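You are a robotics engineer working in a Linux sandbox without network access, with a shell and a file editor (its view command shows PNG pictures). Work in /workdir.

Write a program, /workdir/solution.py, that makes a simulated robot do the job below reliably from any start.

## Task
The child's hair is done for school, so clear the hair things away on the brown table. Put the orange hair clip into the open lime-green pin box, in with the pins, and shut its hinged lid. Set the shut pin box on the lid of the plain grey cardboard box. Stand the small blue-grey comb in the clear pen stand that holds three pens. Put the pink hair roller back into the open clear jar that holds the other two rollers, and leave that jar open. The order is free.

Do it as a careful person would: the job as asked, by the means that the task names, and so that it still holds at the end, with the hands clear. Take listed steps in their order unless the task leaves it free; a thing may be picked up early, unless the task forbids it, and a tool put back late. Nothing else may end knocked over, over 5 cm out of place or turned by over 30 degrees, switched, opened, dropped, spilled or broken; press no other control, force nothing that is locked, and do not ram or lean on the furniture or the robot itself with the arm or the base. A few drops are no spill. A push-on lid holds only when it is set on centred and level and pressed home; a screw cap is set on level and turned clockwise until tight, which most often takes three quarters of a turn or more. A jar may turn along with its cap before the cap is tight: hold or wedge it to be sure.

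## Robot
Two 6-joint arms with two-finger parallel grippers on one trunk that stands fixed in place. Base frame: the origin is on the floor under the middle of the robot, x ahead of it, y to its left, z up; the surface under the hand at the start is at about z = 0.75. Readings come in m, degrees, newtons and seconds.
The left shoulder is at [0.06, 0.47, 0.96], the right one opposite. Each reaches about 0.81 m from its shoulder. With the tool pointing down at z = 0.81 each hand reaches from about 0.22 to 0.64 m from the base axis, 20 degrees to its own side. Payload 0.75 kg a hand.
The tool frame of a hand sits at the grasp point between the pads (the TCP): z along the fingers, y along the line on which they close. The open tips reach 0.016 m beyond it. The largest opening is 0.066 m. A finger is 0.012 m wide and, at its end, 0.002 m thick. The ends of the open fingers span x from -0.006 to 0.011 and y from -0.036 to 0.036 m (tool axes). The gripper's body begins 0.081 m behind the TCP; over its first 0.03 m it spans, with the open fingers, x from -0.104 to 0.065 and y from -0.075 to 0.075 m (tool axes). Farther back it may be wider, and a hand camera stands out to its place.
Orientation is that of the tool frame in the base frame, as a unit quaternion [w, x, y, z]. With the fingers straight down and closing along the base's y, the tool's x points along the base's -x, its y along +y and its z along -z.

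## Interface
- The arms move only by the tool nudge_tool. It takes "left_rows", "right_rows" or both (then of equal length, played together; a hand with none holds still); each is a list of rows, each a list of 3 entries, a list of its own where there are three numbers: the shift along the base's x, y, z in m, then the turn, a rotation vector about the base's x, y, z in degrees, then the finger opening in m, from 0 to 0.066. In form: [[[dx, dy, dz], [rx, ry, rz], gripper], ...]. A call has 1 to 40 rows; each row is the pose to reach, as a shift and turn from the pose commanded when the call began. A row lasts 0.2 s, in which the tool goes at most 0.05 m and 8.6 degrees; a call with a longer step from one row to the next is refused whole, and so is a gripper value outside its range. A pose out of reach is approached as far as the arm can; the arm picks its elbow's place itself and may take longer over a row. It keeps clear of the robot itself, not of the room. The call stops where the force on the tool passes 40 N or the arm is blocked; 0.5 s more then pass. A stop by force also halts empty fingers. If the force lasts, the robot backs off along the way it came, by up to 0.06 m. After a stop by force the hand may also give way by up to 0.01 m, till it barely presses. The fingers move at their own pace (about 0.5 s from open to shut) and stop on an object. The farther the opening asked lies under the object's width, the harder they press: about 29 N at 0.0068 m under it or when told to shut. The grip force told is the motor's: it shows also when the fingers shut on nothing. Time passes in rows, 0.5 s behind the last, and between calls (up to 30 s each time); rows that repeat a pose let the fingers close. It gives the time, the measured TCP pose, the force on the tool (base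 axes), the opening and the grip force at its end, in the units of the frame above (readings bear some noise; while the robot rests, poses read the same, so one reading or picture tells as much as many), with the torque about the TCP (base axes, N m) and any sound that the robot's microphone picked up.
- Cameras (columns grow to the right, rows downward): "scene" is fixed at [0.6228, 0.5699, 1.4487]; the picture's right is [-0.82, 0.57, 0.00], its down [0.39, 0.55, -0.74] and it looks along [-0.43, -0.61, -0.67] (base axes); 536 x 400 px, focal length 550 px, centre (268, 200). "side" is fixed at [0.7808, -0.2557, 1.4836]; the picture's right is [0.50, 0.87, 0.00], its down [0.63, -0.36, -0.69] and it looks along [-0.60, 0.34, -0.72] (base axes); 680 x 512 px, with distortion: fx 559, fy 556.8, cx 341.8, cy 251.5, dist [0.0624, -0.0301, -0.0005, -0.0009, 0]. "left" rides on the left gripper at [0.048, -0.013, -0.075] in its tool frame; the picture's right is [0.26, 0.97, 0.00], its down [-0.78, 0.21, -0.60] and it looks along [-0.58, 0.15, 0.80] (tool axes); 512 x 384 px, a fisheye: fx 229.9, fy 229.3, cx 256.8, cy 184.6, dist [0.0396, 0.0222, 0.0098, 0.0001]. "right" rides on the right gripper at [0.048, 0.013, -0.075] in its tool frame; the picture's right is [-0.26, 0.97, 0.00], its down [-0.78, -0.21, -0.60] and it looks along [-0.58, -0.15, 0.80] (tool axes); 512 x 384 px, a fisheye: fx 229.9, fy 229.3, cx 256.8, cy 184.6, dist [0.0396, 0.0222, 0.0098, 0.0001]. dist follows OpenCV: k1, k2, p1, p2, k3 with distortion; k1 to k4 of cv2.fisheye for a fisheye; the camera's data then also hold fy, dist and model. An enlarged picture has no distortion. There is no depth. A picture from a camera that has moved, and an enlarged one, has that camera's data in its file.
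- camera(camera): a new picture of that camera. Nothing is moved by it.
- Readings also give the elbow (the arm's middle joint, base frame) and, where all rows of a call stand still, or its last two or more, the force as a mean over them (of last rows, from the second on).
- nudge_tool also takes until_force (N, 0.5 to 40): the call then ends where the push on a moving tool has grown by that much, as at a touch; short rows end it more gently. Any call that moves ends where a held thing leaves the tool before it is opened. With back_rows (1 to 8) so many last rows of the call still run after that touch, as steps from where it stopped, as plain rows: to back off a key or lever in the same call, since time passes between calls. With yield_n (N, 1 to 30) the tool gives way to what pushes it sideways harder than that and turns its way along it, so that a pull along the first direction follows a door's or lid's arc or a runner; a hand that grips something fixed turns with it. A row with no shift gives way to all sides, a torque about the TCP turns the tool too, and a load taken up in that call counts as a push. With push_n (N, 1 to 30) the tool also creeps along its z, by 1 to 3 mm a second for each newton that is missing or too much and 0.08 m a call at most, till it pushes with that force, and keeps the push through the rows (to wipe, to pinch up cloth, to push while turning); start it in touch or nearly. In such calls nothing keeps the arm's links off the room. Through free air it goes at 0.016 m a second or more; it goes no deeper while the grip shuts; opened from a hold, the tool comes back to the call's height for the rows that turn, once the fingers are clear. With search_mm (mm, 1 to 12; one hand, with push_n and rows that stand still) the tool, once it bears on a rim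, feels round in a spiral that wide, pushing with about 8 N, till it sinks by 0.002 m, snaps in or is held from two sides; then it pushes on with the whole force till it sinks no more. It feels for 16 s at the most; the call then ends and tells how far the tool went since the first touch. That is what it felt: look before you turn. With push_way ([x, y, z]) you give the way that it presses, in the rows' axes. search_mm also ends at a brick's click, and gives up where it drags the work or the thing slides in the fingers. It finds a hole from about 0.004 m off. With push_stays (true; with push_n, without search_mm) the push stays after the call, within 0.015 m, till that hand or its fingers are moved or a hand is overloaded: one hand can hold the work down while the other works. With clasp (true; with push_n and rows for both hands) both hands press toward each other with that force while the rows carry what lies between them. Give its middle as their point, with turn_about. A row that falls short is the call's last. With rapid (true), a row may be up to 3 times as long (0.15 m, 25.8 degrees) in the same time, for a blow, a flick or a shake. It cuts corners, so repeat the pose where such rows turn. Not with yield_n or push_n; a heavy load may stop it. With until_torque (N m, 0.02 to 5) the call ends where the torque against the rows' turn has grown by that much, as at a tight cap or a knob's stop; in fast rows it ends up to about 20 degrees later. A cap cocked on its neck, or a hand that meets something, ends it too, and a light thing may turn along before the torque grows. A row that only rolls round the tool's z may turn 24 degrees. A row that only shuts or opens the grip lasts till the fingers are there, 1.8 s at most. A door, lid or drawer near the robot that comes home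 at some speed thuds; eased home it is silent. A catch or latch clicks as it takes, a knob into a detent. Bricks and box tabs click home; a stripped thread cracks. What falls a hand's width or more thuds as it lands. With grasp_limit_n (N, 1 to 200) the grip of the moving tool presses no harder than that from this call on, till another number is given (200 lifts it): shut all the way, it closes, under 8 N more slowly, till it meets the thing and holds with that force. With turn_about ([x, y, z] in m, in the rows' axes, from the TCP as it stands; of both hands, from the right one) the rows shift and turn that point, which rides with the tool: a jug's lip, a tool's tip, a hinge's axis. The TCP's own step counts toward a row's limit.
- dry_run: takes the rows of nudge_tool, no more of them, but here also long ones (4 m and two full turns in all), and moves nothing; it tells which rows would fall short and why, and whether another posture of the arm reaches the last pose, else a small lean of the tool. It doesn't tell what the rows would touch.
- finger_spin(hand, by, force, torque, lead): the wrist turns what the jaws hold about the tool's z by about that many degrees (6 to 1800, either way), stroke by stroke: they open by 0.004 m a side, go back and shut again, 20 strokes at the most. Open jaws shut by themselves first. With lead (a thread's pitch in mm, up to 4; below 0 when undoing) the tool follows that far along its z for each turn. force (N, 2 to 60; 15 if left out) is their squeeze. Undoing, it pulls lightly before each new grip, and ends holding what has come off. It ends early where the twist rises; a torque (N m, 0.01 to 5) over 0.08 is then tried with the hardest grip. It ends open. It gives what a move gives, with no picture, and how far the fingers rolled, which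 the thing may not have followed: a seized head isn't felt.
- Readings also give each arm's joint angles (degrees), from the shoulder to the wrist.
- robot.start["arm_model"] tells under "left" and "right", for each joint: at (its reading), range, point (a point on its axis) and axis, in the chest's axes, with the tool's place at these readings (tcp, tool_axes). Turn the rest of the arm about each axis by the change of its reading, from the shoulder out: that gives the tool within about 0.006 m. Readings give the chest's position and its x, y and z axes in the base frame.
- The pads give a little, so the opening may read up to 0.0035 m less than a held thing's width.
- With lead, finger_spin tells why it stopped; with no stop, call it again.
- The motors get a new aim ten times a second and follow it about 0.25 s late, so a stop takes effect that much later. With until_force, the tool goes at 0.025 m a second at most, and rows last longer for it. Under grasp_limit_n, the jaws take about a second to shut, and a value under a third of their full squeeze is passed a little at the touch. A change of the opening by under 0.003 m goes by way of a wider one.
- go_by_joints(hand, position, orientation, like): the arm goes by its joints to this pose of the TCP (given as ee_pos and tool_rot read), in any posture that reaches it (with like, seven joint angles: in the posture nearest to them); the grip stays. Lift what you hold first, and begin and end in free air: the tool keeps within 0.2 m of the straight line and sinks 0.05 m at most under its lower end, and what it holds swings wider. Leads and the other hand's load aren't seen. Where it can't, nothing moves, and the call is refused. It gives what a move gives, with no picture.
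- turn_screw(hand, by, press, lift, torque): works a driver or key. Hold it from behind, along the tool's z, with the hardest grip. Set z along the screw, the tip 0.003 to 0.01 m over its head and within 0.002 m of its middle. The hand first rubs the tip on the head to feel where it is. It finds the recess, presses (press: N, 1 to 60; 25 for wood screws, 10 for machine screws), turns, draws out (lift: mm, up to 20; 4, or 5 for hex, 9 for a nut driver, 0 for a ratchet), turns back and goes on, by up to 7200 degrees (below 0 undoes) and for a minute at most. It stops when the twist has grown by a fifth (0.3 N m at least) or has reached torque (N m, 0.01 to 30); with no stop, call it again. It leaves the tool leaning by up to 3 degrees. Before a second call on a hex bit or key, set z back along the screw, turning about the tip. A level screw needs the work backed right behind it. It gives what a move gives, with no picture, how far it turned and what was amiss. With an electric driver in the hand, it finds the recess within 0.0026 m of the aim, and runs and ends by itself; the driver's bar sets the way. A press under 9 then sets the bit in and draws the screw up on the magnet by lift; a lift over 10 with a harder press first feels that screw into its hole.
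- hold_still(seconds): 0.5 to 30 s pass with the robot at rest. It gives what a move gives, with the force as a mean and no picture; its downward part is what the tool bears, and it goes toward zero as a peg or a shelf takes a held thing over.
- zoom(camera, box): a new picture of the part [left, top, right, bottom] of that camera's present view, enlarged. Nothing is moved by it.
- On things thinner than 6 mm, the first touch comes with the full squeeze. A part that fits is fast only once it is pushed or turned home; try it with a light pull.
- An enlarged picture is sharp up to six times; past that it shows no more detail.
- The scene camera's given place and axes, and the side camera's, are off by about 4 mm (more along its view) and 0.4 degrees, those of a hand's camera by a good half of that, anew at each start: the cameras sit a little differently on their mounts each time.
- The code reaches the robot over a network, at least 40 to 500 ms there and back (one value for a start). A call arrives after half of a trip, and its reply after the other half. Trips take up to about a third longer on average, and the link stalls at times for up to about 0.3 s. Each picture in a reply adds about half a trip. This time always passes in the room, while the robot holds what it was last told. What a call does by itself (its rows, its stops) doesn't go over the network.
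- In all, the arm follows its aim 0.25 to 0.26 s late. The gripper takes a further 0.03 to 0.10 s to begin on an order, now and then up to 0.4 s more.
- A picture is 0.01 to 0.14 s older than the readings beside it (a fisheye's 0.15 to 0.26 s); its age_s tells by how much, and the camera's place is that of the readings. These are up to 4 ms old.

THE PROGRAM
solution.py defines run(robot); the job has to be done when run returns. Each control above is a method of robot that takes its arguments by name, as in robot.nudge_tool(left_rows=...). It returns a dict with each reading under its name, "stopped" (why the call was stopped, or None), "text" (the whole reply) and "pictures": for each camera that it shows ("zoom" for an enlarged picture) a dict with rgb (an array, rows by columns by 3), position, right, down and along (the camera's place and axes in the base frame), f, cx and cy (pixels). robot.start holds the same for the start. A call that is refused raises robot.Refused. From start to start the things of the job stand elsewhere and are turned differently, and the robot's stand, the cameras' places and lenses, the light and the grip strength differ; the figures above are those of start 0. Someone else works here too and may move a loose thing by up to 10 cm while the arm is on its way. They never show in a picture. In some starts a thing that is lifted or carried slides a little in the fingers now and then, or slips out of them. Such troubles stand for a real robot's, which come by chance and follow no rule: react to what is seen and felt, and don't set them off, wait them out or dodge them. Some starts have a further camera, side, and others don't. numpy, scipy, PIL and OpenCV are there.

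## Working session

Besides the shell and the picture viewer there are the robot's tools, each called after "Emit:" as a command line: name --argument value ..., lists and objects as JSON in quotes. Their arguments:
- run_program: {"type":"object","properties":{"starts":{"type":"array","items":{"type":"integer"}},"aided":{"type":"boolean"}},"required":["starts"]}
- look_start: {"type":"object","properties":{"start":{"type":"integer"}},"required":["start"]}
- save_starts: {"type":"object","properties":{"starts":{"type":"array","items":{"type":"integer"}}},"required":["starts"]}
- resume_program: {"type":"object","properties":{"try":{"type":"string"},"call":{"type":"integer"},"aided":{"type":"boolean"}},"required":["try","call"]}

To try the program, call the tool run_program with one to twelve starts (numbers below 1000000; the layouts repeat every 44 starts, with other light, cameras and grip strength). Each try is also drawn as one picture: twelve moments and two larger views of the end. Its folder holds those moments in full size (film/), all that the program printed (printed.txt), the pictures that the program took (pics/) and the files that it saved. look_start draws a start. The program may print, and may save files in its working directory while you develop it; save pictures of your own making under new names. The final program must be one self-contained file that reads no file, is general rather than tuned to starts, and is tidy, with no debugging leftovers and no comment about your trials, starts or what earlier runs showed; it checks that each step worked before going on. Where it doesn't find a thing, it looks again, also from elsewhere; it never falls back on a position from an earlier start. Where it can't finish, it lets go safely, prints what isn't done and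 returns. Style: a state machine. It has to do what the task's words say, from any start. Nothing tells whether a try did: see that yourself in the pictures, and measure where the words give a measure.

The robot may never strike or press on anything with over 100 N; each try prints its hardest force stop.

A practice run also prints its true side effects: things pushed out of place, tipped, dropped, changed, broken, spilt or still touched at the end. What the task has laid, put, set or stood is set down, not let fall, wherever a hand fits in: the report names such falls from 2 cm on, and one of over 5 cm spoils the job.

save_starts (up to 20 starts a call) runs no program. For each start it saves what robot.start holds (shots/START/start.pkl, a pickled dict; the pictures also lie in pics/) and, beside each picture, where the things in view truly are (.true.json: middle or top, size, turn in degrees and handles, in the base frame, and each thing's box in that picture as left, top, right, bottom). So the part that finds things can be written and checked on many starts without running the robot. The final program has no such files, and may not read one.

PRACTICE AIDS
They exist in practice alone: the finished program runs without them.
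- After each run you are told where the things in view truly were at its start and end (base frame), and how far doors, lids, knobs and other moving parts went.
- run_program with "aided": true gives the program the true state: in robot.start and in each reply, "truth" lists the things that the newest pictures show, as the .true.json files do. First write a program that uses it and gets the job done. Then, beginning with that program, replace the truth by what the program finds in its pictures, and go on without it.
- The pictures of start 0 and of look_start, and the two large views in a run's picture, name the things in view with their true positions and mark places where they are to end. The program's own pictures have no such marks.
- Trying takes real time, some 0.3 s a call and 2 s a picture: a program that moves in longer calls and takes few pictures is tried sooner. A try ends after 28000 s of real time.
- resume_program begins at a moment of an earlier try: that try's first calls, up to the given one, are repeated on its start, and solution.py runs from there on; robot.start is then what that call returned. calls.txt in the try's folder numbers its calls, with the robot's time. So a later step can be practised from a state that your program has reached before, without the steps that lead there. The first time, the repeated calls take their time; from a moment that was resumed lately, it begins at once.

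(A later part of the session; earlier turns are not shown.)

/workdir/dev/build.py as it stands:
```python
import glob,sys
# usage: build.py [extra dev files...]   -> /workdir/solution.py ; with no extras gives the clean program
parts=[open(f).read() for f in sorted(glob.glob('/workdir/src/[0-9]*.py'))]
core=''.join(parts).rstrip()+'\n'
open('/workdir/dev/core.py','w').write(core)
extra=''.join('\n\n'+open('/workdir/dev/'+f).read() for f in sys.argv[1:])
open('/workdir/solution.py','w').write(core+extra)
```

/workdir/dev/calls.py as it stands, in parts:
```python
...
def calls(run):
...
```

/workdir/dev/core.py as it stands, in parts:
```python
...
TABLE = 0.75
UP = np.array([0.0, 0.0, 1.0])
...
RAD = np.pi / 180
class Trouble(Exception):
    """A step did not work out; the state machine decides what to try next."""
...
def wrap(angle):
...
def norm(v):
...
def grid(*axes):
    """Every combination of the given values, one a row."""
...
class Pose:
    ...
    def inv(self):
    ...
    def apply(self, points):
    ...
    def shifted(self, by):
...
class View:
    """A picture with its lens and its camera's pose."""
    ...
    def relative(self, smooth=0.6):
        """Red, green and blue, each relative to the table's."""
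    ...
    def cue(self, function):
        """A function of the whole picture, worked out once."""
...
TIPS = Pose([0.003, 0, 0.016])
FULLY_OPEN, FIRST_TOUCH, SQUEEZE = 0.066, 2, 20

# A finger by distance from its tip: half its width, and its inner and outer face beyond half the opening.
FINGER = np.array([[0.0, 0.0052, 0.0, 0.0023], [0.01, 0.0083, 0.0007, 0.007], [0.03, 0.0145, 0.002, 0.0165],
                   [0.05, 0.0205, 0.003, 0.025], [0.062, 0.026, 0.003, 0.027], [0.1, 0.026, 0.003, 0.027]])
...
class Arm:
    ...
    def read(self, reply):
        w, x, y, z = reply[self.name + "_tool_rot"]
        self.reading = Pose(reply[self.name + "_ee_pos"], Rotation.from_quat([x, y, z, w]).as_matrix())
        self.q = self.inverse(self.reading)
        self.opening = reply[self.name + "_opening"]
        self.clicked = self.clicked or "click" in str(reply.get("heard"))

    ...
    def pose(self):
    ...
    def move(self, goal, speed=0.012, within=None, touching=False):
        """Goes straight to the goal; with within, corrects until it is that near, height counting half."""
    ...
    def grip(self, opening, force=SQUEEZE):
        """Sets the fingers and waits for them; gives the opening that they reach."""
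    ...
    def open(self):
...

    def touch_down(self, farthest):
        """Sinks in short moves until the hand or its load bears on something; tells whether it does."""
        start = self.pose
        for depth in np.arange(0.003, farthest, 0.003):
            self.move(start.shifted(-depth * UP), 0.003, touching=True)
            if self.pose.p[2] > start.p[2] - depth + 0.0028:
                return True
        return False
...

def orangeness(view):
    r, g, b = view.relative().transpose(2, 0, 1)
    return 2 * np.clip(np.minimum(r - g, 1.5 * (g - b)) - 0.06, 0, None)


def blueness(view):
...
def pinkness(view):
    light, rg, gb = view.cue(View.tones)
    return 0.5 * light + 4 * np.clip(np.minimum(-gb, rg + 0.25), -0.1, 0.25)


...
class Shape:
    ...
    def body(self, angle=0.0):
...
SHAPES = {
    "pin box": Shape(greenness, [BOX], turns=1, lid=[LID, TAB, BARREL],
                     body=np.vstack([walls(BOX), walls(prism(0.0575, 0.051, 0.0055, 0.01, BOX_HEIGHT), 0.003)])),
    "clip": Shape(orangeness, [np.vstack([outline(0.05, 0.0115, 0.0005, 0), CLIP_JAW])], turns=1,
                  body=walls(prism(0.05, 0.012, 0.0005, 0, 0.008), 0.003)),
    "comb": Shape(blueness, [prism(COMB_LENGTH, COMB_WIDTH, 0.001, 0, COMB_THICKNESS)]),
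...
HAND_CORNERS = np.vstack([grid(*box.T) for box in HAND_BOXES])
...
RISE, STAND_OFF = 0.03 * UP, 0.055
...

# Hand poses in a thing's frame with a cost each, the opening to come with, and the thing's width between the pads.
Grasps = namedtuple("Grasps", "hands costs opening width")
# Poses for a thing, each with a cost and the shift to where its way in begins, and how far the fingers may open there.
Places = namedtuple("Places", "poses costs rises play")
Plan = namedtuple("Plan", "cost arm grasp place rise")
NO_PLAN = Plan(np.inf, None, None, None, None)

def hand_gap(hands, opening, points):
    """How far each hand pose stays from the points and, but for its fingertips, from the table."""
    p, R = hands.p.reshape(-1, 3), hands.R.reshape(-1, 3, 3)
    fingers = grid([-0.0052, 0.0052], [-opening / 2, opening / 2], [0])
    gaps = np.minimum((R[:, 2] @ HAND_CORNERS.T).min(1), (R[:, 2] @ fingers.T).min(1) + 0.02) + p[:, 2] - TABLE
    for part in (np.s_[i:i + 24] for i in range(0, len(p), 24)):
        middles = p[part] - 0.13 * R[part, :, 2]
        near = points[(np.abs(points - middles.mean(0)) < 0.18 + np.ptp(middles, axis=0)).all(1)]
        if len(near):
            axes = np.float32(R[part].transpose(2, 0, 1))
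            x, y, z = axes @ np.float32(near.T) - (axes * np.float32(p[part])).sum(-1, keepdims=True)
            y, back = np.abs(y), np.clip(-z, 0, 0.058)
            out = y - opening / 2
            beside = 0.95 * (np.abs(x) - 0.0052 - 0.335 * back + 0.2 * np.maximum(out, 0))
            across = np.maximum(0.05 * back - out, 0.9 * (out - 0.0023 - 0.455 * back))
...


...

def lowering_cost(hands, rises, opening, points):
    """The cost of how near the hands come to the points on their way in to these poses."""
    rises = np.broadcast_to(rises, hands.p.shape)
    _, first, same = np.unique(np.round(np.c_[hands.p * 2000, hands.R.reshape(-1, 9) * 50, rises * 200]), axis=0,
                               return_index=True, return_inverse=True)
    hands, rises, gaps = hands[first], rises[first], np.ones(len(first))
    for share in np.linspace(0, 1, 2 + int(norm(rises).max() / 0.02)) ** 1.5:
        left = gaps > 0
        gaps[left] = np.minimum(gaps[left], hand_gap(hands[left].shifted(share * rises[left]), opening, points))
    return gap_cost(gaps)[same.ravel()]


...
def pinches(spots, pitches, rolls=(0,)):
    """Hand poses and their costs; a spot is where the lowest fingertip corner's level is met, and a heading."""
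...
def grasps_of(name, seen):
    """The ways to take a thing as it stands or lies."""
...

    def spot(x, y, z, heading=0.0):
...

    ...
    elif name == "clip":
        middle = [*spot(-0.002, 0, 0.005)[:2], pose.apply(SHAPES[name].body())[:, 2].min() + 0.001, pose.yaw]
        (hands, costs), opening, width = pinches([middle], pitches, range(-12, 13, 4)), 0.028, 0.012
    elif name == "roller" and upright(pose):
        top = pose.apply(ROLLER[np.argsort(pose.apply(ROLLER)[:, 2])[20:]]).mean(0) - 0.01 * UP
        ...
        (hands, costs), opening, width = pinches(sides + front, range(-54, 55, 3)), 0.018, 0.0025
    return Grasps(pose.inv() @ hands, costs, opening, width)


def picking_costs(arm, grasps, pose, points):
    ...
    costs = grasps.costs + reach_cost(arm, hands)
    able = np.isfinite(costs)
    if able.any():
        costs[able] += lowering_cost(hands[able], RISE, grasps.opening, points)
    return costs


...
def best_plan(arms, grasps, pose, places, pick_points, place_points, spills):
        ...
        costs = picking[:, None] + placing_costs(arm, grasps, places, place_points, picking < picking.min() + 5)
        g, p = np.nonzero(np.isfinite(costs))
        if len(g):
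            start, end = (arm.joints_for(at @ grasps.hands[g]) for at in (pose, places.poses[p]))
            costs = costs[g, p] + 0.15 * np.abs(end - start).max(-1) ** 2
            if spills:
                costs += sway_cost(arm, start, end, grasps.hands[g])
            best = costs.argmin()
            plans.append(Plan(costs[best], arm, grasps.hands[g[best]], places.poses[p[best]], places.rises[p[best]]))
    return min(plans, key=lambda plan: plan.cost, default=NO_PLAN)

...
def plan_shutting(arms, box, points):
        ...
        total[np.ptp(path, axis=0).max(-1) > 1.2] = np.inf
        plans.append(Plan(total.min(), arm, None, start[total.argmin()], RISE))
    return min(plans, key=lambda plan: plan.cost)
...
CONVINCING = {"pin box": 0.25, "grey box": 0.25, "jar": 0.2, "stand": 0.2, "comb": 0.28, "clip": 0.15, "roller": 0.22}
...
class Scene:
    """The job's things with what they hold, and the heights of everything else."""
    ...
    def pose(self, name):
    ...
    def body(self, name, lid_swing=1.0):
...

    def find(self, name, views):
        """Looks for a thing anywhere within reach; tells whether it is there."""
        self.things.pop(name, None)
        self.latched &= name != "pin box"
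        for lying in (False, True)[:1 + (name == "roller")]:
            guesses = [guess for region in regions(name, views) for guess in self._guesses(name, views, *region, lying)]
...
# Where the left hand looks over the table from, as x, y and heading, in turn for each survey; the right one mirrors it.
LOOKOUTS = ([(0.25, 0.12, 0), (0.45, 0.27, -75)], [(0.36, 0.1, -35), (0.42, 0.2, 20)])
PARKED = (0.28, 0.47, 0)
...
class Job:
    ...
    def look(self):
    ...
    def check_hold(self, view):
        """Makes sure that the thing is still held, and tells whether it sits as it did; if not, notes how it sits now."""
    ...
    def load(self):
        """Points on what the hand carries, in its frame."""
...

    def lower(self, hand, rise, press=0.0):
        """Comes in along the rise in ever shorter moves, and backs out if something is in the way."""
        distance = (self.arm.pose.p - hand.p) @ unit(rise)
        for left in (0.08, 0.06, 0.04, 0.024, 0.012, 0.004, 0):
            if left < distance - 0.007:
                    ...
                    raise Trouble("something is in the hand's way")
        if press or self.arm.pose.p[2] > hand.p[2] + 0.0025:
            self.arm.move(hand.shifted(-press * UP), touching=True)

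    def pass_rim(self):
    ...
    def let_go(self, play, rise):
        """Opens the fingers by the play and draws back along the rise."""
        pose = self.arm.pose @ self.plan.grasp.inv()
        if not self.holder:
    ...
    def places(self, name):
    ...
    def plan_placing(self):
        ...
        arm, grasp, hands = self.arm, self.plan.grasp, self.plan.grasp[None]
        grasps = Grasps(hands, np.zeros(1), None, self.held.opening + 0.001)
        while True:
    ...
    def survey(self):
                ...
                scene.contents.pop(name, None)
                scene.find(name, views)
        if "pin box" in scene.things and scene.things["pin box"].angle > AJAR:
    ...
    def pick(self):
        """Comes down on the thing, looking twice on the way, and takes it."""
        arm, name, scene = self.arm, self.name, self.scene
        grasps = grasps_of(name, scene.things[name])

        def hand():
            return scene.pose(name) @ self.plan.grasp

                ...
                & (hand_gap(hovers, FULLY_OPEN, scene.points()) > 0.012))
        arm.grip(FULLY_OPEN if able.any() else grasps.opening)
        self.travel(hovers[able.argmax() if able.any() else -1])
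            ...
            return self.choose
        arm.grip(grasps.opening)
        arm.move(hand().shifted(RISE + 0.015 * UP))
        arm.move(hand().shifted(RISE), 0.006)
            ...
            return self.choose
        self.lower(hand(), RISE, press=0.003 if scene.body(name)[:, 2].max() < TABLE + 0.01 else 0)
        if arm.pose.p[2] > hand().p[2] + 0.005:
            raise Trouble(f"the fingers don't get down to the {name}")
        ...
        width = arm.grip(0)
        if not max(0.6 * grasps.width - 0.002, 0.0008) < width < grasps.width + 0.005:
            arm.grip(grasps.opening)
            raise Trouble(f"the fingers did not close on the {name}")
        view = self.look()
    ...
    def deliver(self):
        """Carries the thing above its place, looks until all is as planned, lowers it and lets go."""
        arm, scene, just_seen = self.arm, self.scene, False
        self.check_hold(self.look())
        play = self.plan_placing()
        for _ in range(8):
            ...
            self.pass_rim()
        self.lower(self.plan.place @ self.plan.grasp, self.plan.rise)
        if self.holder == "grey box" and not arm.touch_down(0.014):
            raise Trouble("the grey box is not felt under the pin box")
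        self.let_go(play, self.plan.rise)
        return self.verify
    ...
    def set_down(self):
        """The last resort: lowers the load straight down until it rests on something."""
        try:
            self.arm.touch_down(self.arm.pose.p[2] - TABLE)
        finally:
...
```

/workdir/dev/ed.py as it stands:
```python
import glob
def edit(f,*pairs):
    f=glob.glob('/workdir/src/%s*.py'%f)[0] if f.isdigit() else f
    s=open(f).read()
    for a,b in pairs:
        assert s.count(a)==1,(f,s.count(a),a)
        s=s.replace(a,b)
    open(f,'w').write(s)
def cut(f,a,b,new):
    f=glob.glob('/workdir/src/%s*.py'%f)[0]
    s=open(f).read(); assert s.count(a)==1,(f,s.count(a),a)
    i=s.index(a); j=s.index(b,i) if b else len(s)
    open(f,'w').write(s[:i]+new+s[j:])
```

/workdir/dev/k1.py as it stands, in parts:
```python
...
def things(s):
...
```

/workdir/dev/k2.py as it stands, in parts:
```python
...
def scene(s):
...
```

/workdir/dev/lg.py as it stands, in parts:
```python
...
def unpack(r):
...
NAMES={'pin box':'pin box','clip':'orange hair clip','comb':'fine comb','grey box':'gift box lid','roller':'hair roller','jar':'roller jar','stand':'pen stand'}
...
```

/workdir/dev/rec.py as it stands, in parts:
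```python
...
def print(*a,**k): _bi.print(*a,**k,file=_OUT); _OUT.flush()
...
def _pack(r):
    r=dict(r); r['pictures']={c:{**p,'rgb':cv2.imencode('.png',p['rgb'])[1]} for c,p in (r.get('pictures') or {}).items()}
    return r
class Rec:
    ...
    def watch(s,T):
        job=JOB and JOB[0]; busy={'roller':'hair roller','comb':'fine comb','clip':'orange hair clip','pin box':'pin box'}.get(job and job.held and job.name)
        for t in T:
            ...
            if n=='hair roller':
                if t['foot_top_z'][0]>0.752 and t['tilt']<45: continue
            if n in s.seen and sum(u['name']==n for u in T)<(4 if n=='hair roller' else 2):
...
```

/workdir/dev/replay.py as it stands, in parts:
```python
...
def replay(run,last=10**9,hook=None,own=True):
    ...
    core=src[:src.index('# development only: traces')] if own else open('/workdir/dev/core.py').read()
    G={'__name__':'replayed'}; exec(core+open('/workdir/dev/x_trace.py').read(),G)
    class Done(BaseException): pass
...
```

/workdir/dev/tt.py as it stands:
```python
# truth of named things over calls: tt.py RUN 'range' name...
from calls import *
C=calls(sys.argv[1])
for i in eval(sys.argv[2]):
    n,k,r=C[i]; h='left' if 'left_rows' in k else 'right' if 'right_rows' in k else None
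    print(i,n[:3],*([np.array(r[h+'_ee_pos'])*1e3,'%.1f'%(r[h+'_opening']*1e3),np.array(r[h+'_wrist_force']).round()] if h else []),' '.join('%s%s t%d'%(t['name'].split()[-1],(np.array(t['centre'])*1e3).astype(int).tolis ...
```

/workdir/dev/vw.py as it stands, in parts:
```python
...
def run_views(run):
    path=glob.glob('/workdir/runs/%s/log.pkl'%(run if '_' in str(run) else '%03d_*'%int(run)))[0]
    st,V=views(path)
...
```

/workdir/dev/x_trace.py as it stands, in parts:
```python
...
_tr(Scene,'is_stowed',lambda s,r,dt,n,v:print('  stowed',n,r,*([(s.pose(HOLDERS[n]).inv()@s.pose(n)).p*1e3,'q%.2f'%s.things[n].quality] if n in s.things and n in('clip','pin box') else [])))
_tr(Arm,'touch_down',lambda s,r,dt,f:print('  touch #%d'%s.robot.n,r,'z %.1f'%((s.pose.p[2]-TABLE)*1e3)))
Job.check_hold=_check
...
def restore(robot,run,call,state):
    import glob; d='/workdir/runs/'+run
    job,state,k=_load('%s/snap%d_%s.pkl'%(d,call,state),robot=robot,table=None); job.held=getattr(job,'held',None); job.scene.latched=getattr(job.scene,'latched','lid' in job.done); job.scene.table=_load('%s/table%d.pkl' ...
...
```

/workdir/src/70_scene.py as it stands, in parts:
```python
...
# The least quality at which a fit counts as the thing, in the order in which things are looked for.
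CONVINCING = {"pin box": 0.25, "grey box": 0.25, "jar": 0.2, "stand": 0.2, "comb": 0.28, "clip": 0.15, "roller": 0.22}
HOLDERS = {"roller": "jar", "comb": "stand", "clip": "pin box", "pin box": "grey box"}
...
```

```bash
cd /workdir/dev; cat s4.py; cat k2.py | head -40; sed -n 140,244p ../src/20_view.py
```

```text
from e3 import *
import time
for r,T,W in sets():
    S=Scene(); out=''
    for n in CONVINCING:
        t1=time.time(); ok=S.find(n,W)
        if NAMES[n] not in T: continue
        P=true_pose(T,n); out+=' | %s '%n+('%.0f q%.2f %.0fs'%(norm(S.pose(n).p-P.p)*1e3,S.things[n].quality,time.time()-t1) if ok else 'NONE')
    print(r,out,'rings',S.study_jar(W) if 'jar' in S.things else '')
from k1 import *
import time
PENS=[([-0.027,-0.024,0.003],[0.018,-0.030,0.128]),([-0.027,-0.008,0.003],[0.016,0.021,0.125]),([0.009,-0.025,0.003],[0.011,0.053,0.110])]
def rod(a,b):
    a,b=np.array(a),np.array(b); u=unit(b-a); v=unit(np.cross(u,[1,0,0])); w=np.cross(u,v)
    return (np.linspace(a,b,30)[:,None]+PEN_RADIUS*(np.cos(t:=np.arange(6)*np.pi/3)[:,None]*v+np.sin(t)[:,None]*w)).reshape(-1,3)
def scene(s):
    T=things(s); S={n:Sighting(true_pose(T,n),101*RAD,1) for n in NAMES if NAMES[n] in T}
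    for n in('stand','jar'): S[n]=S[n]._replace(pose=S[n].pose@standing(0,0,np.pi/2,0))
    B={n:v.pose.apply(SHAPES[n].body(v.angle)) for n,v in S.items()}
    B['stand']=np.vstack([B['stand'],S['stand'].pose.apply(np.vstack([SHAPES['dividers'].body()]+[rod(*p) for p in PENS]))])
    B['jar']=np.vstack([B['jar']]+[S['jar'].pose.apply(SHAPES['roller'].body()+o) for o in([-0.0075,0.0135,0.004],[0.0155,0,0.004])])
    B['robot']=ROBOT_BODY
    return S,B
def pts(B,*skip): return np.vstack([v for n,v in B.items() if n not in skip])
def show(pl,pose,cont):
    if pl.arm is None: return 'NONE'
    def d(H): z=H.R[:,2]; return 'tilt %2.0f az %4.0f cam %s slack %2.0f'%(np.arccos(-z[2])/RAD,np.arctan2(z[1],z[0])/RAD,'up' if H.R[2,0]>0 else 'dn',pl.arm.slack(pl.arm.joints_for(H))/RAD)
    rel=cont.inv()@pl.place@Pose([COMB_LENGTH/2,0,0.0015] if sys.argv[1]=='comb' and pl.place.R[2,0]<0 else [-COMB_LENGTH/2,0,0.0015] if sys.argv[1]=='comb' else [0,0,0])
    return '%s cost %.1f pick[%s] place[%s] at %s'%(pl.arm.name[0],pl.cost,d(pose@pl.grasp),d(pl.place@pl.grasp),np.round(rel.p*1e3))
if __name__=='__main__':
  n=sys.argv[1]
  for s in eval(sys.argv[2]):
    S,B=scene(s); t0=time.time(); g=grasps_of(n,S[n]); P=pts(B,n)
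    if n=='comb': pl=places_in_stand(S['stand'].pose,P); c='stand'
    if n=='roller': pl=places_in_jar(S['jar'].pose,P); c='jar'
    if n=='clip': pl=places_in_box(S['pin box'].pose,S['clip'].pose,P); c='pin box'
    p=best_plan(arms,g,S[n].pose,pl,pts(B),P)
    ex=''
    if p.arm: ex='gap %.1f room %.2f yaw %.0f'%(hand_gap(p.place@p.grasp,g.width+pl.play,P)*1e3,pl.costs[np.argmin(norm(pl.poses.step_to(p.place)))],(np.arctan2(*(S[c].pose.inv()@p.place).R[1::-1,1])/RAD)%180)
    print(s,show(p,S[n].pose,S[c].pose),ex,'rise',p.arm and np.round(p.rise@S[c].pose.R*1e3),'%.1fs'%(time.time()-t0))
        large = np.isin(labels, 1 + np.flatnonzero(stats[1:, 4] > 0.25 * stats[1:, 4].max()))
        top = cv2.fillConvexPoly(np.zeros(self.SHAPE, np.uint8), cv2.convexHull(cv2.findNonZero(np.uint8(large))), 1)
        cv2.fillConvexPoly(self.top, cv2.convexHull(cv2.findNonZero(self.top | top)), 1)
        weight *= cv2.erode(top, np.ones((7, 7), np.uint8))
        self.total += grain * weight
        self.weight += weight
        self.grain = self.total / (self.weight + 0.1)

    def covers(self, spots, margin):
        """Which spots lie on the table's top, that far from its edge."""
        inside = cv2.distanceTransform(self.top, cv2.DIST_L2, 3) * self.CELL
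        i, j = np.clip((spots - self.ORIGIN) / self.CELL, 0, np.array(self.SHAPE) - 1).astype(int).T
        return inside[i, j] > margin

    def _search(self, view, texture, spread):
        """The likeliest camera pose, from the match scores of many small patches."""
        window = self._window(view)
        grain, weight, points = (a[::2, ::2] for a in self._flatten(view, texture, window))
        half, far = 10, 28
        padded = np.pad(self.grain[::2, ::2], far + half)
        scores, centres = [], []
        for i in range(half, grain.shape[0] - half, half + 2):
            for j in range(half, grain.shape[1] - half, half + 2):
                patch = np.s_[i - half:i + half + 1, j - half:j + half + 1]
                if (weight[patch] > 0).mean() < 0.5:
                    continue
                a, b, size = window[0].start // 2 + i, window[1].start // 2 + j, 2 * (far + half) + 1
                score = cv2.matchTemplate(padded[a:a + size, b:b + size], grain[patch] * weight[patch], cv2.TM_CCORR)
                score[[0, -1]] = score[:, [0, -1]] = 0
                scores.append(cv2.resize(score, None, fx=2, fy=2, interpolation=cv2.INTER_CUBIC))
                centres.append(points[i, j])
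        if len(scores) < 8:
            return view.pose
        scores, centres = np.array(scores), np.float32(centres)
        rays = np.float32(centres - view.pose.p).T

        def rate(steps):
            d = np.float32(from_rotvec(steps[:, 3:])) @ rays
            eye = np.float32(view.pose.p + steps[:, :3])
            run = (TABLE - eye[:, 2:]) / np.minimum(d[:, 2], -1e-3)
            u, v = (np.clip((eye[:, k:k + 1] + d[:, k] * run - centres[:, k]) / self.CELL + 2 * far + 1,
                            0, 4 * far + 1).astype(np.int32) for k in (0, 1))
            return scores[np.arange(len(scores)), u, v].sum(1)

        tries = 6 if np.trace(spread[3:, 3:]) > (1.5 * RAD) ** 2 else 1
        steps = self.random.multivariate_normal(np.zeros(6), spread, (tries, 5000))
        rating, steps = np.concatenate([rate(s) for s in steps]), steps.reshape(-1, 6)
        height = view.pose.p[2] - TABLE
        for keep, kids, scale in ((50 * tries, 20, 1), (25 * tries, 30, 0.7), (10 * tries, 50, 0.4), (10, 100, 0.2)):
            steps = steps[np.argsort(-rating)[:keep]]
            noise = self.random.normal(size=(keep, kids, 6)) * [0.002, 0.002, 0.003, 0.012, 0.012, 0.012] * scale
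            noise[..., :2] += noise[..., [4, 3]] * [0.9 * height, -0.9 * height]
            noise[:, 0] = 0
            steps = steps[:, None] + noise
            rating = rate(steps.reshape(-1, 6)).reshape(keep, kids)
            steps, rating = steps[np.arange(keep), rating.argmax(1)], rating.max(1)
        return view.pose.nudged(steps[rating.argmax()])

    def _align(self, view, texture):
        """Dense alignment; gives the pose, its covariance and how well the grain agrees."""
        window = self._window(view)
        known, trust = self.grain[window], self.weight[window] / (self.weight[window] + 0.3)
        for _ in range(6):
            grain, weight, points = self._flatten(view, texture, window)
            agree = blur(grain * known, 8) / np.sqrt(blur(grain * grain, 8) * blur(known * known, 8) + 1e-3)
            both = cv2.erode((weight * trust > 0).astype(np.uint8), np.ones((3, 3), np.uint8))
            w = weight * trust * both * np.clip(agree, 0, 1) ** 2
            use = w > 0.01
            use[1::2] = False
            if use.sum() < 1000:
                return view.pose, None, 0.0
            d, w = points[use] - view.pose.p, w[use][:, None]

            def slopes(image):
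                gx, gy = (g[use] / self.CELL for g in np.gradient(image))
                g = np.stack([gx, gy, -(gx * d[:, 0] + gy * d[:, 1]) / d[:, 2]], -1)
                return np.hstack([g, np.cross(d, g)])

            A, B = slopes(known), slopes(grain)
            H = (A * w).T @ B
            H = (H + H.T) / 2
            if np.linalg.eigvalsh(H)[0] <= 0:
                return view.pose, None, 0.0
            step = np.linalg.solve(H, ((A + B) / 2 * w).T @ (grain - known)[use])
            view = view.at(view.pose.nudged(step))
            if norm(step[:3]) < 2e-4 and norm(step[3:]) < 1e-3:
                break
        w = weight * (trust > 0.2)
        match = (grain * known * w).sum() / np.sqrt((grain * grain * w).sum() * (known * known * w).sum() + 1e-9)
        return view.pose, 4 * np.linalg.inv(H), match

    def locate(self, view, spread):
        """The camera's true pose and its covariance, or None where the grain doesn't match."""
        texture = self._texture(view)
        best = (None, None, 0.45)
        for widen in (1.5, 2.5, 4):
            floor = np.diag([0.001 ** 2] * 3 + [(0.3 * RAD) ** 2] * 3)
            found = self._align(view.at(self._search(view, texture, widen * (spread + floor))), texture)
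            if found[2] > best[2]:
                best = found
            if best[2] > 0.6:
                break
        return None if best[0] is None else best[:2]
```

```bash
cd /workdir/dev; cat > /tmp/e2.py <<'EOF'
from ed import *
edit('30',
('''        self.opening = reply[self.name + "_opening"]
''','''        self.opening, self.push = reply[self.name + "_opening"], reply[self.name + "_wrist_force"][2]
'''))
cut('30','    def touch_down(self, farthest):',None,'''    def touch_down(self, start, farthest):
        """Sinks from the start in short moves until the hand or its load bears on something; tells whether it does."""
        bearing = max(self.push + 2.5, BEARING)
        for depth in np.arange(0.0025, farthest, 0.0025):
            self.move(start.shifted(-depth * UP), touching=True)
            if self.push > bearing:
                return True
        return False
''')
edit('30',('''FULLY_OPEN, FIRST_TOUCH, SQUEEZE = 0.066, 2, 20
''','''FULLY_OPEN, FIRST_TOUCH, SQUEEZE = 0.066, 2, 20
# An upward force that is more than the joints' friction reads while the hand sinks.
BEARING = 9
'''))
edit('40',
('''def orangeness(view):
    r, g, b = view.relative().transpose(2, 0, 1)
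    return 2 * np.clip(np.minimum(r - g, 1.5 * (g - b)) - 0.06, 0, None)
''','''def orangeness(view):
    """Brightness counts too, since orange washes out to a pale yellow in strong light."""
    light, rg, gb = view.cue(View.tones)
    return 2 * np.clip(np.minimum(gb + 0.4 * np.clip(light, -0.3, 0.6) - 0.1, 2 * (rg + 0.3)), 0, 0.5)
'''),
('''np.clip(np.minimum(-gb, rg + 0.25), -0.1, 0.25)''','''np.clip(np.min([-gb, rg + 0.25, gb + 0.6], 0), -0.1, 0.25)'''))
edit('60',
('''# Hand poses in a thing's frame with a cost each, the opening to come with, and the thing's width between the pads.
Grasps = namedtuple("Grasps", "hands costs opening width")''','''# Hand poses in a thing's frame, each with a cost, the opening to come with, and the thing's width between the pads.
Grasps = namedtuple("Grasps", "hands costs openings widths")'''),
('''Plan = namedtuple("Plan", "cost arm grasp place rise")
NO_PLAN = Plan(np.inf, None, None, None, None)''','''Plan = namedtuple("Plan", "cost arm place rise grasp opening width", defaults=[None] * 6)
NO_PLAN = Plan(np.inf)'''),
('''    fingers = grid([-0.0052, 0.0052], [-opening / 2, opening / 2], [0])
    gaps = np.minimum((R[:, 2] @ HAND_CORNERS.T).min(1), (R[:, 2] @ fingers.T).min(1) + 0.02) + p[:, 2] - TABLE
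''','''    half = np.broadcast_to(np.float32(opening) / 2, len(p))
    gaps = np.minimum((R[:, 2] @ HAND_CORNERS.T).min(1), 0.017 - half * np.abs(R[:, 2, 1])) + p[:, 2] - TABLE
'''),
("out = y - opening / 2","out = y - half[part, None]"),
('''    rises = np.broadcast_to(rises, hands.p.shape)
    _, first, same = np.unique(np.round(np.c_[hands.p * 2000, hands.R.reshape(-1, 9) * 50, rises * 200]), axis=0,
                               return_index=True, return_inverse=True)
    hands, rises, gaps = hands[first], rises[first], np.ones(len(first))
''','''    rises, openings = np.broadcast_to(rises, hands.p.shape), np.broadcast_to(openings, len(hands))
    keys = np.round(np.c_[hands.p * 2000, hands.R.reshape(-1, 9) * 50, rises * 200, openings * 200])
    _, first, same = np.unique(keys, axis=0, return_index=True, return_inverse=True)
    hands, rises, openings, gaps = hands[first], rises[first], openings[first], np.ones(len(first))
'''),
("def lowering_cost(hands, rises, opening, points):","def lowering_cost(hands, rises, openings, points):"),
("hand_gap(hands[left].shifted(share * rises[left]), opening, points))","hand_gap(hands[left].shifted(share * rises[left]), openings[left], points))"),
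('''        middle = [*spot(-0.002, 0, 0.005)[:2], pose.apply(SHAPES[name].body())[:, 2].min() + 0.001, pose.yaw]
        (hands, costs), opening, width = pinches([middle], pitches, range(-12, 13, 4)), 0.028, 0.012
''','''        # Across its middle, or else by its ends with the fingertips level.
        middle = [*spot(-0.001, 0, 0.005)[:2], pose.apply(SHAPES[name].body())[:, 2].min() + 0.001]
        hands, costs = pinches([middle + [pose.yaw], middle + [pose.yaw + np.pi / 2]], pitches, range(-12, 13, 4))
        by_ends = np.abs(hands.R[:, :, 1] @ pose.R[:, 0]) > 0.5
        costs += by_ends * np.where(np.abs(hands.R[:, 2, 1]) < RAD, 2, 1000)
        opening, width = np.where(by_ends, [[FULLY_OPEN], [0.05]], [[0.028], [0.012]])
'''),
('''    return Grasps(pose.inv() @ hands, costs, opening, width)
''','''    useful = costs < 100
    return Grasps((pose.inv() @ hands)[useful], *(each[useful] for each in np.broadcast_arrays(costs, opening, width)))
'''),
("RISE, grasps.opening, points)","RISE, grasps.openings[able], points)"),
('''    able = np.isfinite(costs)
    if able.any():
        costs[able] += lowering_cost(hands[able], places.rises[able.nonzero()[1]], grasps.width + places.play, points)
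''','''    g, p = np.nonzero(np.isfinite(costs))
    if len(g):
        costs[g, p] += lowering_cost(hands[g, p], places.rises[p], grasps.widths[g] + places.play, points)
'''),
('''            best = costs.argmin()
            plans.append(Plan(costs[best], arm, grasps.hands[g[best]], places.poses[p[best]], places.rises[p[best]]))
''','''            g, p = g[costs.argmin()], p[costs.argmin()]
            plans.append(Plan(costs.min(), arm, places.poses[p], places.rises[p],
                              grasps.hands[g], grasps.openings[g], grasps.widths[g]))
'''),
("Plan(total.min(), arm, None, start[total.argmin()], RISE)","Plan(total.min(), arm, start[total.argmin()], RISE)"))
edit('70',
('''    def find(self, name, views):
''','''    def find(self, name, views, may_lie=False):
'''),
('''for lying in (False, True)[:1 + (name == "roller")]:''','''for lying in (False, True)[:1 + may_lie]:'''))
edit('80',
("LOOKOUTS = ([(0.25, 0.12, 0), (0.45, 0.27, -75)], [(0.36, 0.1, -35), (0.42, 0.2, 20)])",
 "LOOKOUTS = ([(0.28, 0.08, -15), (0.51, 0.28, -90), (0.4, 0.24, -105)], [(0.4, 0.12, -45), (0.48, 0.2, -90), (0.28, 0.28, -105)])"),
('''    def lower(self, hand, rise, press=0.0):
''','''    def lower(self, hand, rise, until_touch=False):
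'''),
("0.012, 0.004, 0):","0.012, 0.004, 0)[:-1 if until_touch else None]:"),
('''        if press or self.arm.pose.p[2] > hand.p[2] + 0.0025:
            self.arm.move(hand.shifted(-press * UP), touching=True)
''','''        if until_touch and not self.arm.touch_down(hand.shifted(0.004 * UP), 0.022):
            raise Trouble("nothing is felt under the hand")
        if not until_touch and self.arm.pose.p[2] > hand.p[2] + 0.0025:
            self.arm.move(hand, touching=True)
'''),
('''        """Opens the fingers by the play and draws back along the rise."""
''','''        """Stops pressing, opens the fingers by the play and draws back along the rise."""
        self.arm.move(self.arm.pose, touching=True)
'''),
("Grasps(hands, np.zeros(1), None, self.held.opening + 0.001)","Grasps(hands, np.zeros(1), None, np.array([self.held.opening + 0.001]))"),
('''scene.find(name, views)''','''scene.find(name, views, may_lie=name == "roller" and (self.tries[name] > 0 or self.tries["survey"] > 2))'''),
('''        arm, name, scene = self.arm, self.name, self.scene
        grasps = grasps_of(name, scene.things[name])
''','''        arm, name, scene, plan = self.arm, self.name, self.scene, self.plan
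'''),
("return scene.pose(name) @ self.plan.grasp","return scene.pose(name) @ plan.grasp"),
("able.any() else grasps.opening)","able.any() else plan.opening)"),
('''        arm.grip(grasps.opening)
        arm.move(hand()''','''        arm.grip(plan.opening)
        arm.move(hand()'''),
("press=0.003 if scene.body(name)[:, 2].max() < TABLE + 0.01 else 0)","until_touch=scene.body(name)[:, 2].max() < TABLE + 0.01)"),
("hand().p[2] + 0.005:","hand().p[2] + 0.006:"),
('''        if not max(0.6 * grasps.width - 0.002, 0.0008) < width < grasps.width + 0.005:
            arm.grip(grasps.opening)
''','''        if not max(0.6 * plan.width - 0.002, 0.0008) < width < plan.width + 0.005:
            arm.grip(plan.opening)
'''),
('''        self.lower(self.plan.place @ self.plan.grasp, self.plan.rise)
        if self.holder == "grey box" and not arm.touch_down(0.014):
            raise Trouble("the grey box is not felt under the pin box")
''','''        self.lower(self.plan.place @ self.plan.grasp, self.plan.rise, until_touch=self.holder in (None, "grey box"))
'''),
("self.arm.touch_down(self.arm.pose.p[2] - TABLE)","self.arm.touch_down(self.arm.pose, self.arm.pose.p[2] - TABLE + 0.01)"))
edit('/workdir/dev/x_trace.py',("lambda s,r,dt,f:print('  touch #%d'%s.robot.n,r,'z %.1f'%((s.pose.p[2]-TABLE)*1e3))","lambda s,r,dt,h,f:print('  touch #%d'%s.robot.n,r,'z %.1f'%((s.pose.p[2]-TABLE)*1e3),'F',s.push)"))
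EOF
python3 - < /tmp/e2.py && python3 build.py x_trace.py rec.py && cat > s5.py <<'EOF'
# finds things in the first survey of logged runs. s5.py 'glob' names...
from vw import *
for d in sorted(glob.glob('/workdir/runs/'+sys.argv[1])):
    run=d.split('/')[-1]; V=run_views(run); L=pickle.load(open(d+'/log.pkl','rb')); C=[l for l in L if l[0]!='note']
    n0=[i for i,l in enumerate(C) if 'scene' in l[2]['pictures']][1]; u=unpack(C[n0][2]); sv=View(u['pictures']['scene'])
    W=[sv]+[v for n,v in sorted(V.items()) if v.info['ok'] and not v.things]
    T={}
    for i in range(n0+14):
        for t in C[i][2].get('truth') or []:
            if not(t['name']=='hair roller' and t['foot_top_z'][0]>0.752): T[t['name']]=t
    S=Scene(); out=''
    for n in CONVINCING:
        if sys.argv[2:] and n not in sys.argv[2:]: continue
        ok=S.find(n,W)
        out+=' | %s '%n+('%s q%.2f'%(((S.pose(n).p[:2]-T[NAMES[n]]['centre'][:2])*1e3).round() if NAMES[n] in T else '?',S.things[n].quality) if ok else 'NONE')
        if ok and n=='clip': out+=' %.0f°'%(wrap(S.pose(n).yaw-T[NAMES[n]]['yaw']*RAD)/RAD)
    print(run,len(W),out,flush=True)
EOF
export OMP_NUM_THREADS=1; python3 s5.py '031_*' stand clip >/tmp/a.txt & python3 s5.py '032_*' stand clip >/tmp/b.txt; wait; cat /tmp/a.txt /tmp/b.txt; grep -h -m1 -o "clip ([-0-9,]*) [-0-9]*° q[.0-9]*" ../runs/03[12]_*/out.txt | tr '\n' ';'
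```

```text
031_start1 6  | stand [-5.  0.] q0.29 | clip [-8. -1.] q0.46 180°
031_start17 6  | stand [ 3. -1.] q0.44 | clip [ 2. -2.] q0.43 -180°
031_start18 7  | stand [ 2. -3.] q0.40 | clip [ 4. -4.] q0.40 -179°
031_start19 6  | stand [-6.  9.] q0.43 | clip [-2.  9.] q0.44 -178°
031_start24 6  | stand [  1. -12.] q0.40 | clip [ 1. -9.] q0.37 172°
031_start3 6  | stand [-9.  3.] q0.35 | clip [-10.   1.] q0.47 178°
031_start30 6  | stand [-3.  0.] q0.42 | clip [-2.  1.] q0.44 180°
031_start38 6  | stand [ 5. -4.] q0.41 | clip [ 3. -3.] q0.44 179°
032_start10 7  | stand [-3. -8.] q0.45 | clip [-2. -5.] q0.32 180°
032_start18 7  | stand [ 2. -3.] q0.40 | clip [ 5. -3.] q0.39 179°
032_start22 7  | stand [-2.  1.] q0.41 | clip [-6. -1.] q0.34 180°
032_start35 6  | stand [ 6. -4.] q0.41 | clip [ 5. -4.] q0.43 -180°
032_start38 6  | stand [ 5. -4.] q0.41 | clip [ 4. -3.] q0.44 178°
032_start6 6  | stand [12. -4.] q0.41 | clip [10. -2.] q0.35 -179°
032_start7 7  | stand [3. 4.] q0.40 | clip [-4.  6.] q0.23 -179°
032_start8 7  | stand [-2.  1.] q0.39 | clip [-3. -1.] q0.37 -179°
clip (498,-212) -15° q0.36;clip (445,-102) 60° q0.19;clip (668,-116) -177° q0.34;clip (593,-192) 155° q0.32;clip (658,-182) 32° q0.28;clip (499,-166) -66° q0.33;clip (512,-184) 80° q0.37;clip (524,-27) -42° q0.22;clip (669,-116) -177° q0.34;clip (226,-109) -89° q0.15;clip (669,-160) -23° q0.35;clip (525,-27) -37° q0.24;clip (568,-82) 166° q0.30;clip (643,-201) 38° q0.23;clip (426,-140) 88° q0.25;
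```

```bash
cd /workdir/dev; sed -i 's/"clip": 0.15/"clip": 0.18/' ../src/70_scene.py; python3 build.py x_trace.py rec.py; export OMP_NUM_THREADS=1; (python3 k4.py '[22,35,26]' >/tmp/a.txt & python3 k4.py '[38,18,17]' >/tmp/b.txt; wait); cat /tmp/a.txt /tmp/b.txt;  python3 tt.py 032_start6 'range(194,203)' 'pin box'; python3 tt.py 032_start6 'range(262,271)' 'pin box';  grep -B12 "in the hand's way" ../runs/032_start6/out.txt | cut -c1-150
```

```text
22 | ller l 6.1 24/e87>24/e87 | comb l 3.2 10/e114>70/e134 | clip r 5.9 13/e98>13/e81 | lid r 0.4 15/e99 | box r 5.2 45/e129>45/e56
35 | ller l 5.6 24/e87>24/e101 | comb l 2.8 10/e110>70/e106 | box* r 7.4 18/e54>18/e57 | clip r 7.3 37/e45>35/e63 | lid l 1.5 32/e64 | box l 4.5 20/e59>20/e57
26 | ller l 8.9 24/e46>24/e71 | comb l 2.8 5/e82>75/e79 | box* r 10.5 42/e45>42/e79 | clip r 5.5 8/e52>25/e57 | lid l 0.7 15/e110 | box l 5.0 25/e121>25/e54
38 | ller l 5.4 24/e82>24/e86 | comb l 2.7 5/e96>75/e93 | box* r 5.8 9/e60>9/e60 | clip l 7.4 37/e56>26/e83 | lid r 0.4 30/e99 | box l 4.7 20/e82>20/e55
18 | ller* r 9.0 12/e62>12/e82 | ller l 5.6 24/e58>24/e70 | comb l 2.7 10/e80>70/e73 | box* r 10.6 18/e54>18/e82 | clip r 6.9 46/e55>34/e87 | lid r 0.4 30/e99 | box l 5.9 25/e58>25/e54
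17 | ller l 7.5 30/e50>30/e103 | comb l 2.8 10/e110>70/e106 | box* l 7.3 27/e53>27/e62 | clip r 5.9 16/e85>27/e49 | lid l 0.9 30/e60 | box l 4.6 20/e66>20/e57
194 nud [505.4  27.5 794.6] 66.0 [-2.  0.  6.] box[520,46,760]t0 []
195 nud [505.7  27.2 786.5] 66.0 [3. 2. 5.] box[520,46,760]t0 
196 nud [503.   25.3 779.4] 66.0 [-13. -16.   4.] box[520,46,760]t0 
197 nud [503.   25.9 779.9] 59.6 [-16. -19.   5.] box[521,45,760]t0 
198 nud [503.2  26.6 779.9] 58.8 [-12. -14.   5.] box[521,46,760]t0 
199 cam box[521,46,760]t0 
200 nud [504.3  29.6 810.5] 58.8 [ 0. -1. -9.] box[522,48,773]t0 
201 cam box[522,48,773]t0 
202 nud [502.8   1.2 909.3] 23.8 [2. 2. 6.] box[509,23,760]t0 
262 nud [329.9  67.7 781.1] 66.0 [ 2. -5.  5.] box[330,43,760]t0 []
263 nud [330.3  67.9 777.2] 66.0 [-10.  12.   4.] box[330,43,760]t0 
264 nud [331.5  67.  776.6] 59.7 [-6.  7.  4.] box[331,42,760]t0 
265 nud [331.6  66.9 776.6] 58.8 [-1.  2.  4.] box[331,42,760]t0 
266 cam box[331,42,760]t0 
267 nud [332.6  67.6 808.4] 58.8 [ -3.   3. -10.] box[333,44,791]t1 
268 cam box[333,44,791]t1 
269 nud [312.8  83.8 882.1] 23.7 [ 2. -4.  6.] box[329,77,760]t0 
270 nud [312.6  83.7 881.1] 0.2 [ 2. -2.  6.] box[329,77,760]t0 
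  follow stand #286  [-0.2 -0.6] -0.2° q0.43 
   pin box (342,73) 179° q0.39 | grey box (610,159) 45° q0.51 | jar (471,103) 0° q0.47 | stand (394,208) 45° q0.43
== choose pin box call 286
  plan pin box pin box -> grey box left 4.9 (322,73,12) tilt 10 az -1 cam up => (590,158,75) tilt 10 az 0 cam up
== pick pin box call 286
  follow pin box #290  [-0.9  1.3] 91.1° q0.47 lid 0.0
== choose pin box call 290
  plan pin box pin box -> grey box left 4.4 (342,94,12) tilt 15 az -90 cam up => (596,173,75) tilt 15 az -45 cam up
== pick pin box call 290
  follow pin box #295  [-0.2 -0.3] 0.2° q0.55 lid 0.0
  follow pin box #299  [ 0.4 -0.1] 0.3° q0.55 lid 0.0
   >> #301-302 pin box [-2.  2.  0.] yaw -89.0 -89.0 tilt 0
Trouble: something is in the hand's way
```

```bash
cd /workdir/dev; cat > rel.py <<'EOF'
# rel.py RUN name range : thing's centre in the tool frame (by the readings)
from calls import *
from scipy.spatial.transform import Rotation as Ro
C=calls(sys.argv[1]); out=''
for i in eval(sys.argv[3]):
    n,k,r=C[i]; h='left' if 'left_rows' in k else 'right' if 'right_rows' in k else None
    if not h: continue
    w,x,y,z=r[h+'_tool_rot']; R=Ro.from_quat([x,y,z,w]).as_matrix()
    T=[t for t in r.get('truth') or [] if t['name']==sys.argv[2]]
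    if T:
        t=min(T,key=lambda t:np.linalg.norm(np.array(t['centre'])-r[h+'_ee_pos'])); out+=' #%d %s t%d'%(i,((np.array(t['centre'])-r[h+'_ee_pos'])@R*1e3).round().astype(int).tolist(),t.get('tilt',0))
print(sys.argv[1],out)
EOF
python3 rel.py 032_start38 'fine comb' 'range(33,46)'; python3 rel.py 032_start35 'fine comb' 'range(44,56)'; python3 rel.py 032_start10 'fine comb' 'range(35,47)'; python3 rel.py 032_start35 'orange hair clip' 'range(110,124)'; python3 rel.py 032_start6 'orange hair clip' 'range(146,158)';  python3 rel.py 032_start7 'orange hair clip' 'range(135,147)'; python3 rel.py 032_start6 'hair roller' 'range(37,52)'; python3 rel.py 032_start22 'pin box' 'range(240,252)'; grep -h -A8 "plan comb" ../runs/032_start38/out.txt | head -3;  grep -h "hold #[34]" ../runs/032_start38/out.txt
```

```text
032_start38  #33 [-33, 0, 24] t90 #34 [-33, -1, 24] t90 #36 [-32, 0, 24] t90 #38 [-25, 15, 13] t173 #39 [-25, 15, 14] t173 #41 [-25, 15, 13] t172 #43 [-26, 15, 14] t172 #44 [-26, 16, 14] t172 #45 [-26, 16, 14] t172
032_start35  #44 [-37, 4, 21] t90 #46 [-37, 4, 22] t89 #48 [-27, 1, 31] t60 #49 [-31, -6, 32] t4 #50 [-32, -6, 31] t3 #52 [-31, -6, 32] t9 #54 [-31, -6, 32] t9 #55 [-31, -6, 32] t9
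032_start10  #35 [-35, 1, 19] t90 #37 [-33, 1, 19] t90 #39 [-29, -10, 25] t57 #40 [-39, -14, 22] t6 #41 [-39, -14, 22] t6 #43 [-39, -13, 22] t8 #45 [-39, -14, 22] t9 #46 [-38, -15, 22] t8
032_start35  #110 [3, 2, 23] t0 #111 [4, 1, 19] t13 #112 [4, 2, 20] t13 #114 [4, 1, 19] t13 #116 [1, 5, 20] t10 #117 [1, 4, 20] t10 #119 [0, 4, 19] t11 #121 [1, 4, 20] t11 #122 [1, 5, 19] t11 #123 [1, 5, 20] t11
032_start6  #146 [4, -2, 18] t2 #147 [4, -2, 18] t6 #149 [4, -2, 20] t6 #151 [-4, 1, 22] t6 #152 [-4, -1, 23] t6 #154 [-2, 1, 22] t18 #155 [-3, 1, 22] t18 #157 [-3, 0, 23] t18
032_start7  #135 [7, -6, 19] t8 #137 [7, -5, 19] t8 #139 [11, -3, 20] t25 #140 [11, -2, 20] t25 #142 [7, -7, 19] t3 #143 [7, -8, 19] t3 #145 [7, -8, 19] t3 #146 [7, -8, 19] t3
032_start6  #38 [3, 3, 38] t1 #40 [2, 4, 38] t2 #41 [2, 4, 39] t1 #43 [4, 3, 38] t11 #44 [4, 3, 38] t11 #46 [4, 3, 38] t10 #47 [3, 2, 38] t11 #48 [3, 2, 38] t11 #49 [3, 2, 39] t11 #50 [3, 3, 38] t11 #51 [14, -2, 33] t0
032_start22  #240 [5, -27, 16] t0 #242 [5, -26, 15] t0 #244 [4, -24, 21] t1 #245 [3, -23, 25] t1 #247 [2, -23, 30] t3 #249 [3, -23, 29] t2 #251 [2, -23, 29] t2
  plan comb comb -> stand left 2.8 (316,95,0) tilt 5 az -135 cam dn => (384,193,107) tilt 75 az 45 cam up
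== pick comb call 20
  follow comb #24  [-0.1  0.4] 0.1° q0.35 
  hold #37  28.2 q 0.48 0.42 0.40 [-1.5  0.4  4.1] -1.8°
  hold #40 SLID 28.2 q 0.29 0.43 0.39 [-2.1  0.5  7. ] 1.7°
  hold #42  28.2 q 0.44 0.41 0.38 [-0.5  0.4  1.3] -1.1°
```

```bash
cd /workdir/dev; python3 - <<'EOF'
from ed import *
edit('80',
('''        arm, scene, just_seen = self.arm, self.scene, False
        self.check_hold(self.look())
''','''        arm, scene, grasp, just_seen = self.arm, self.scene, self.plan.grasp, False
        self.check_hold(self.look())
        if not self.tries["holding"] and norm(self.plan.grasp.p - grasp.p) > 0.012:
            return self.set_down
'''),
('"""The last resort: lowers the load straight down until it rests on something."""','"""For a load that hangs by a thread or has nowhere to go: lowers it straight down until it rests on something."""'))
EOF
python3 build.py x_trace.py rec.py; rm -rf ../runs/02*/pics ../runs/02*/film; df -h /workdir | tail -1
```

```text
/dev/vda        252G  4.3G   77G   6% /
```

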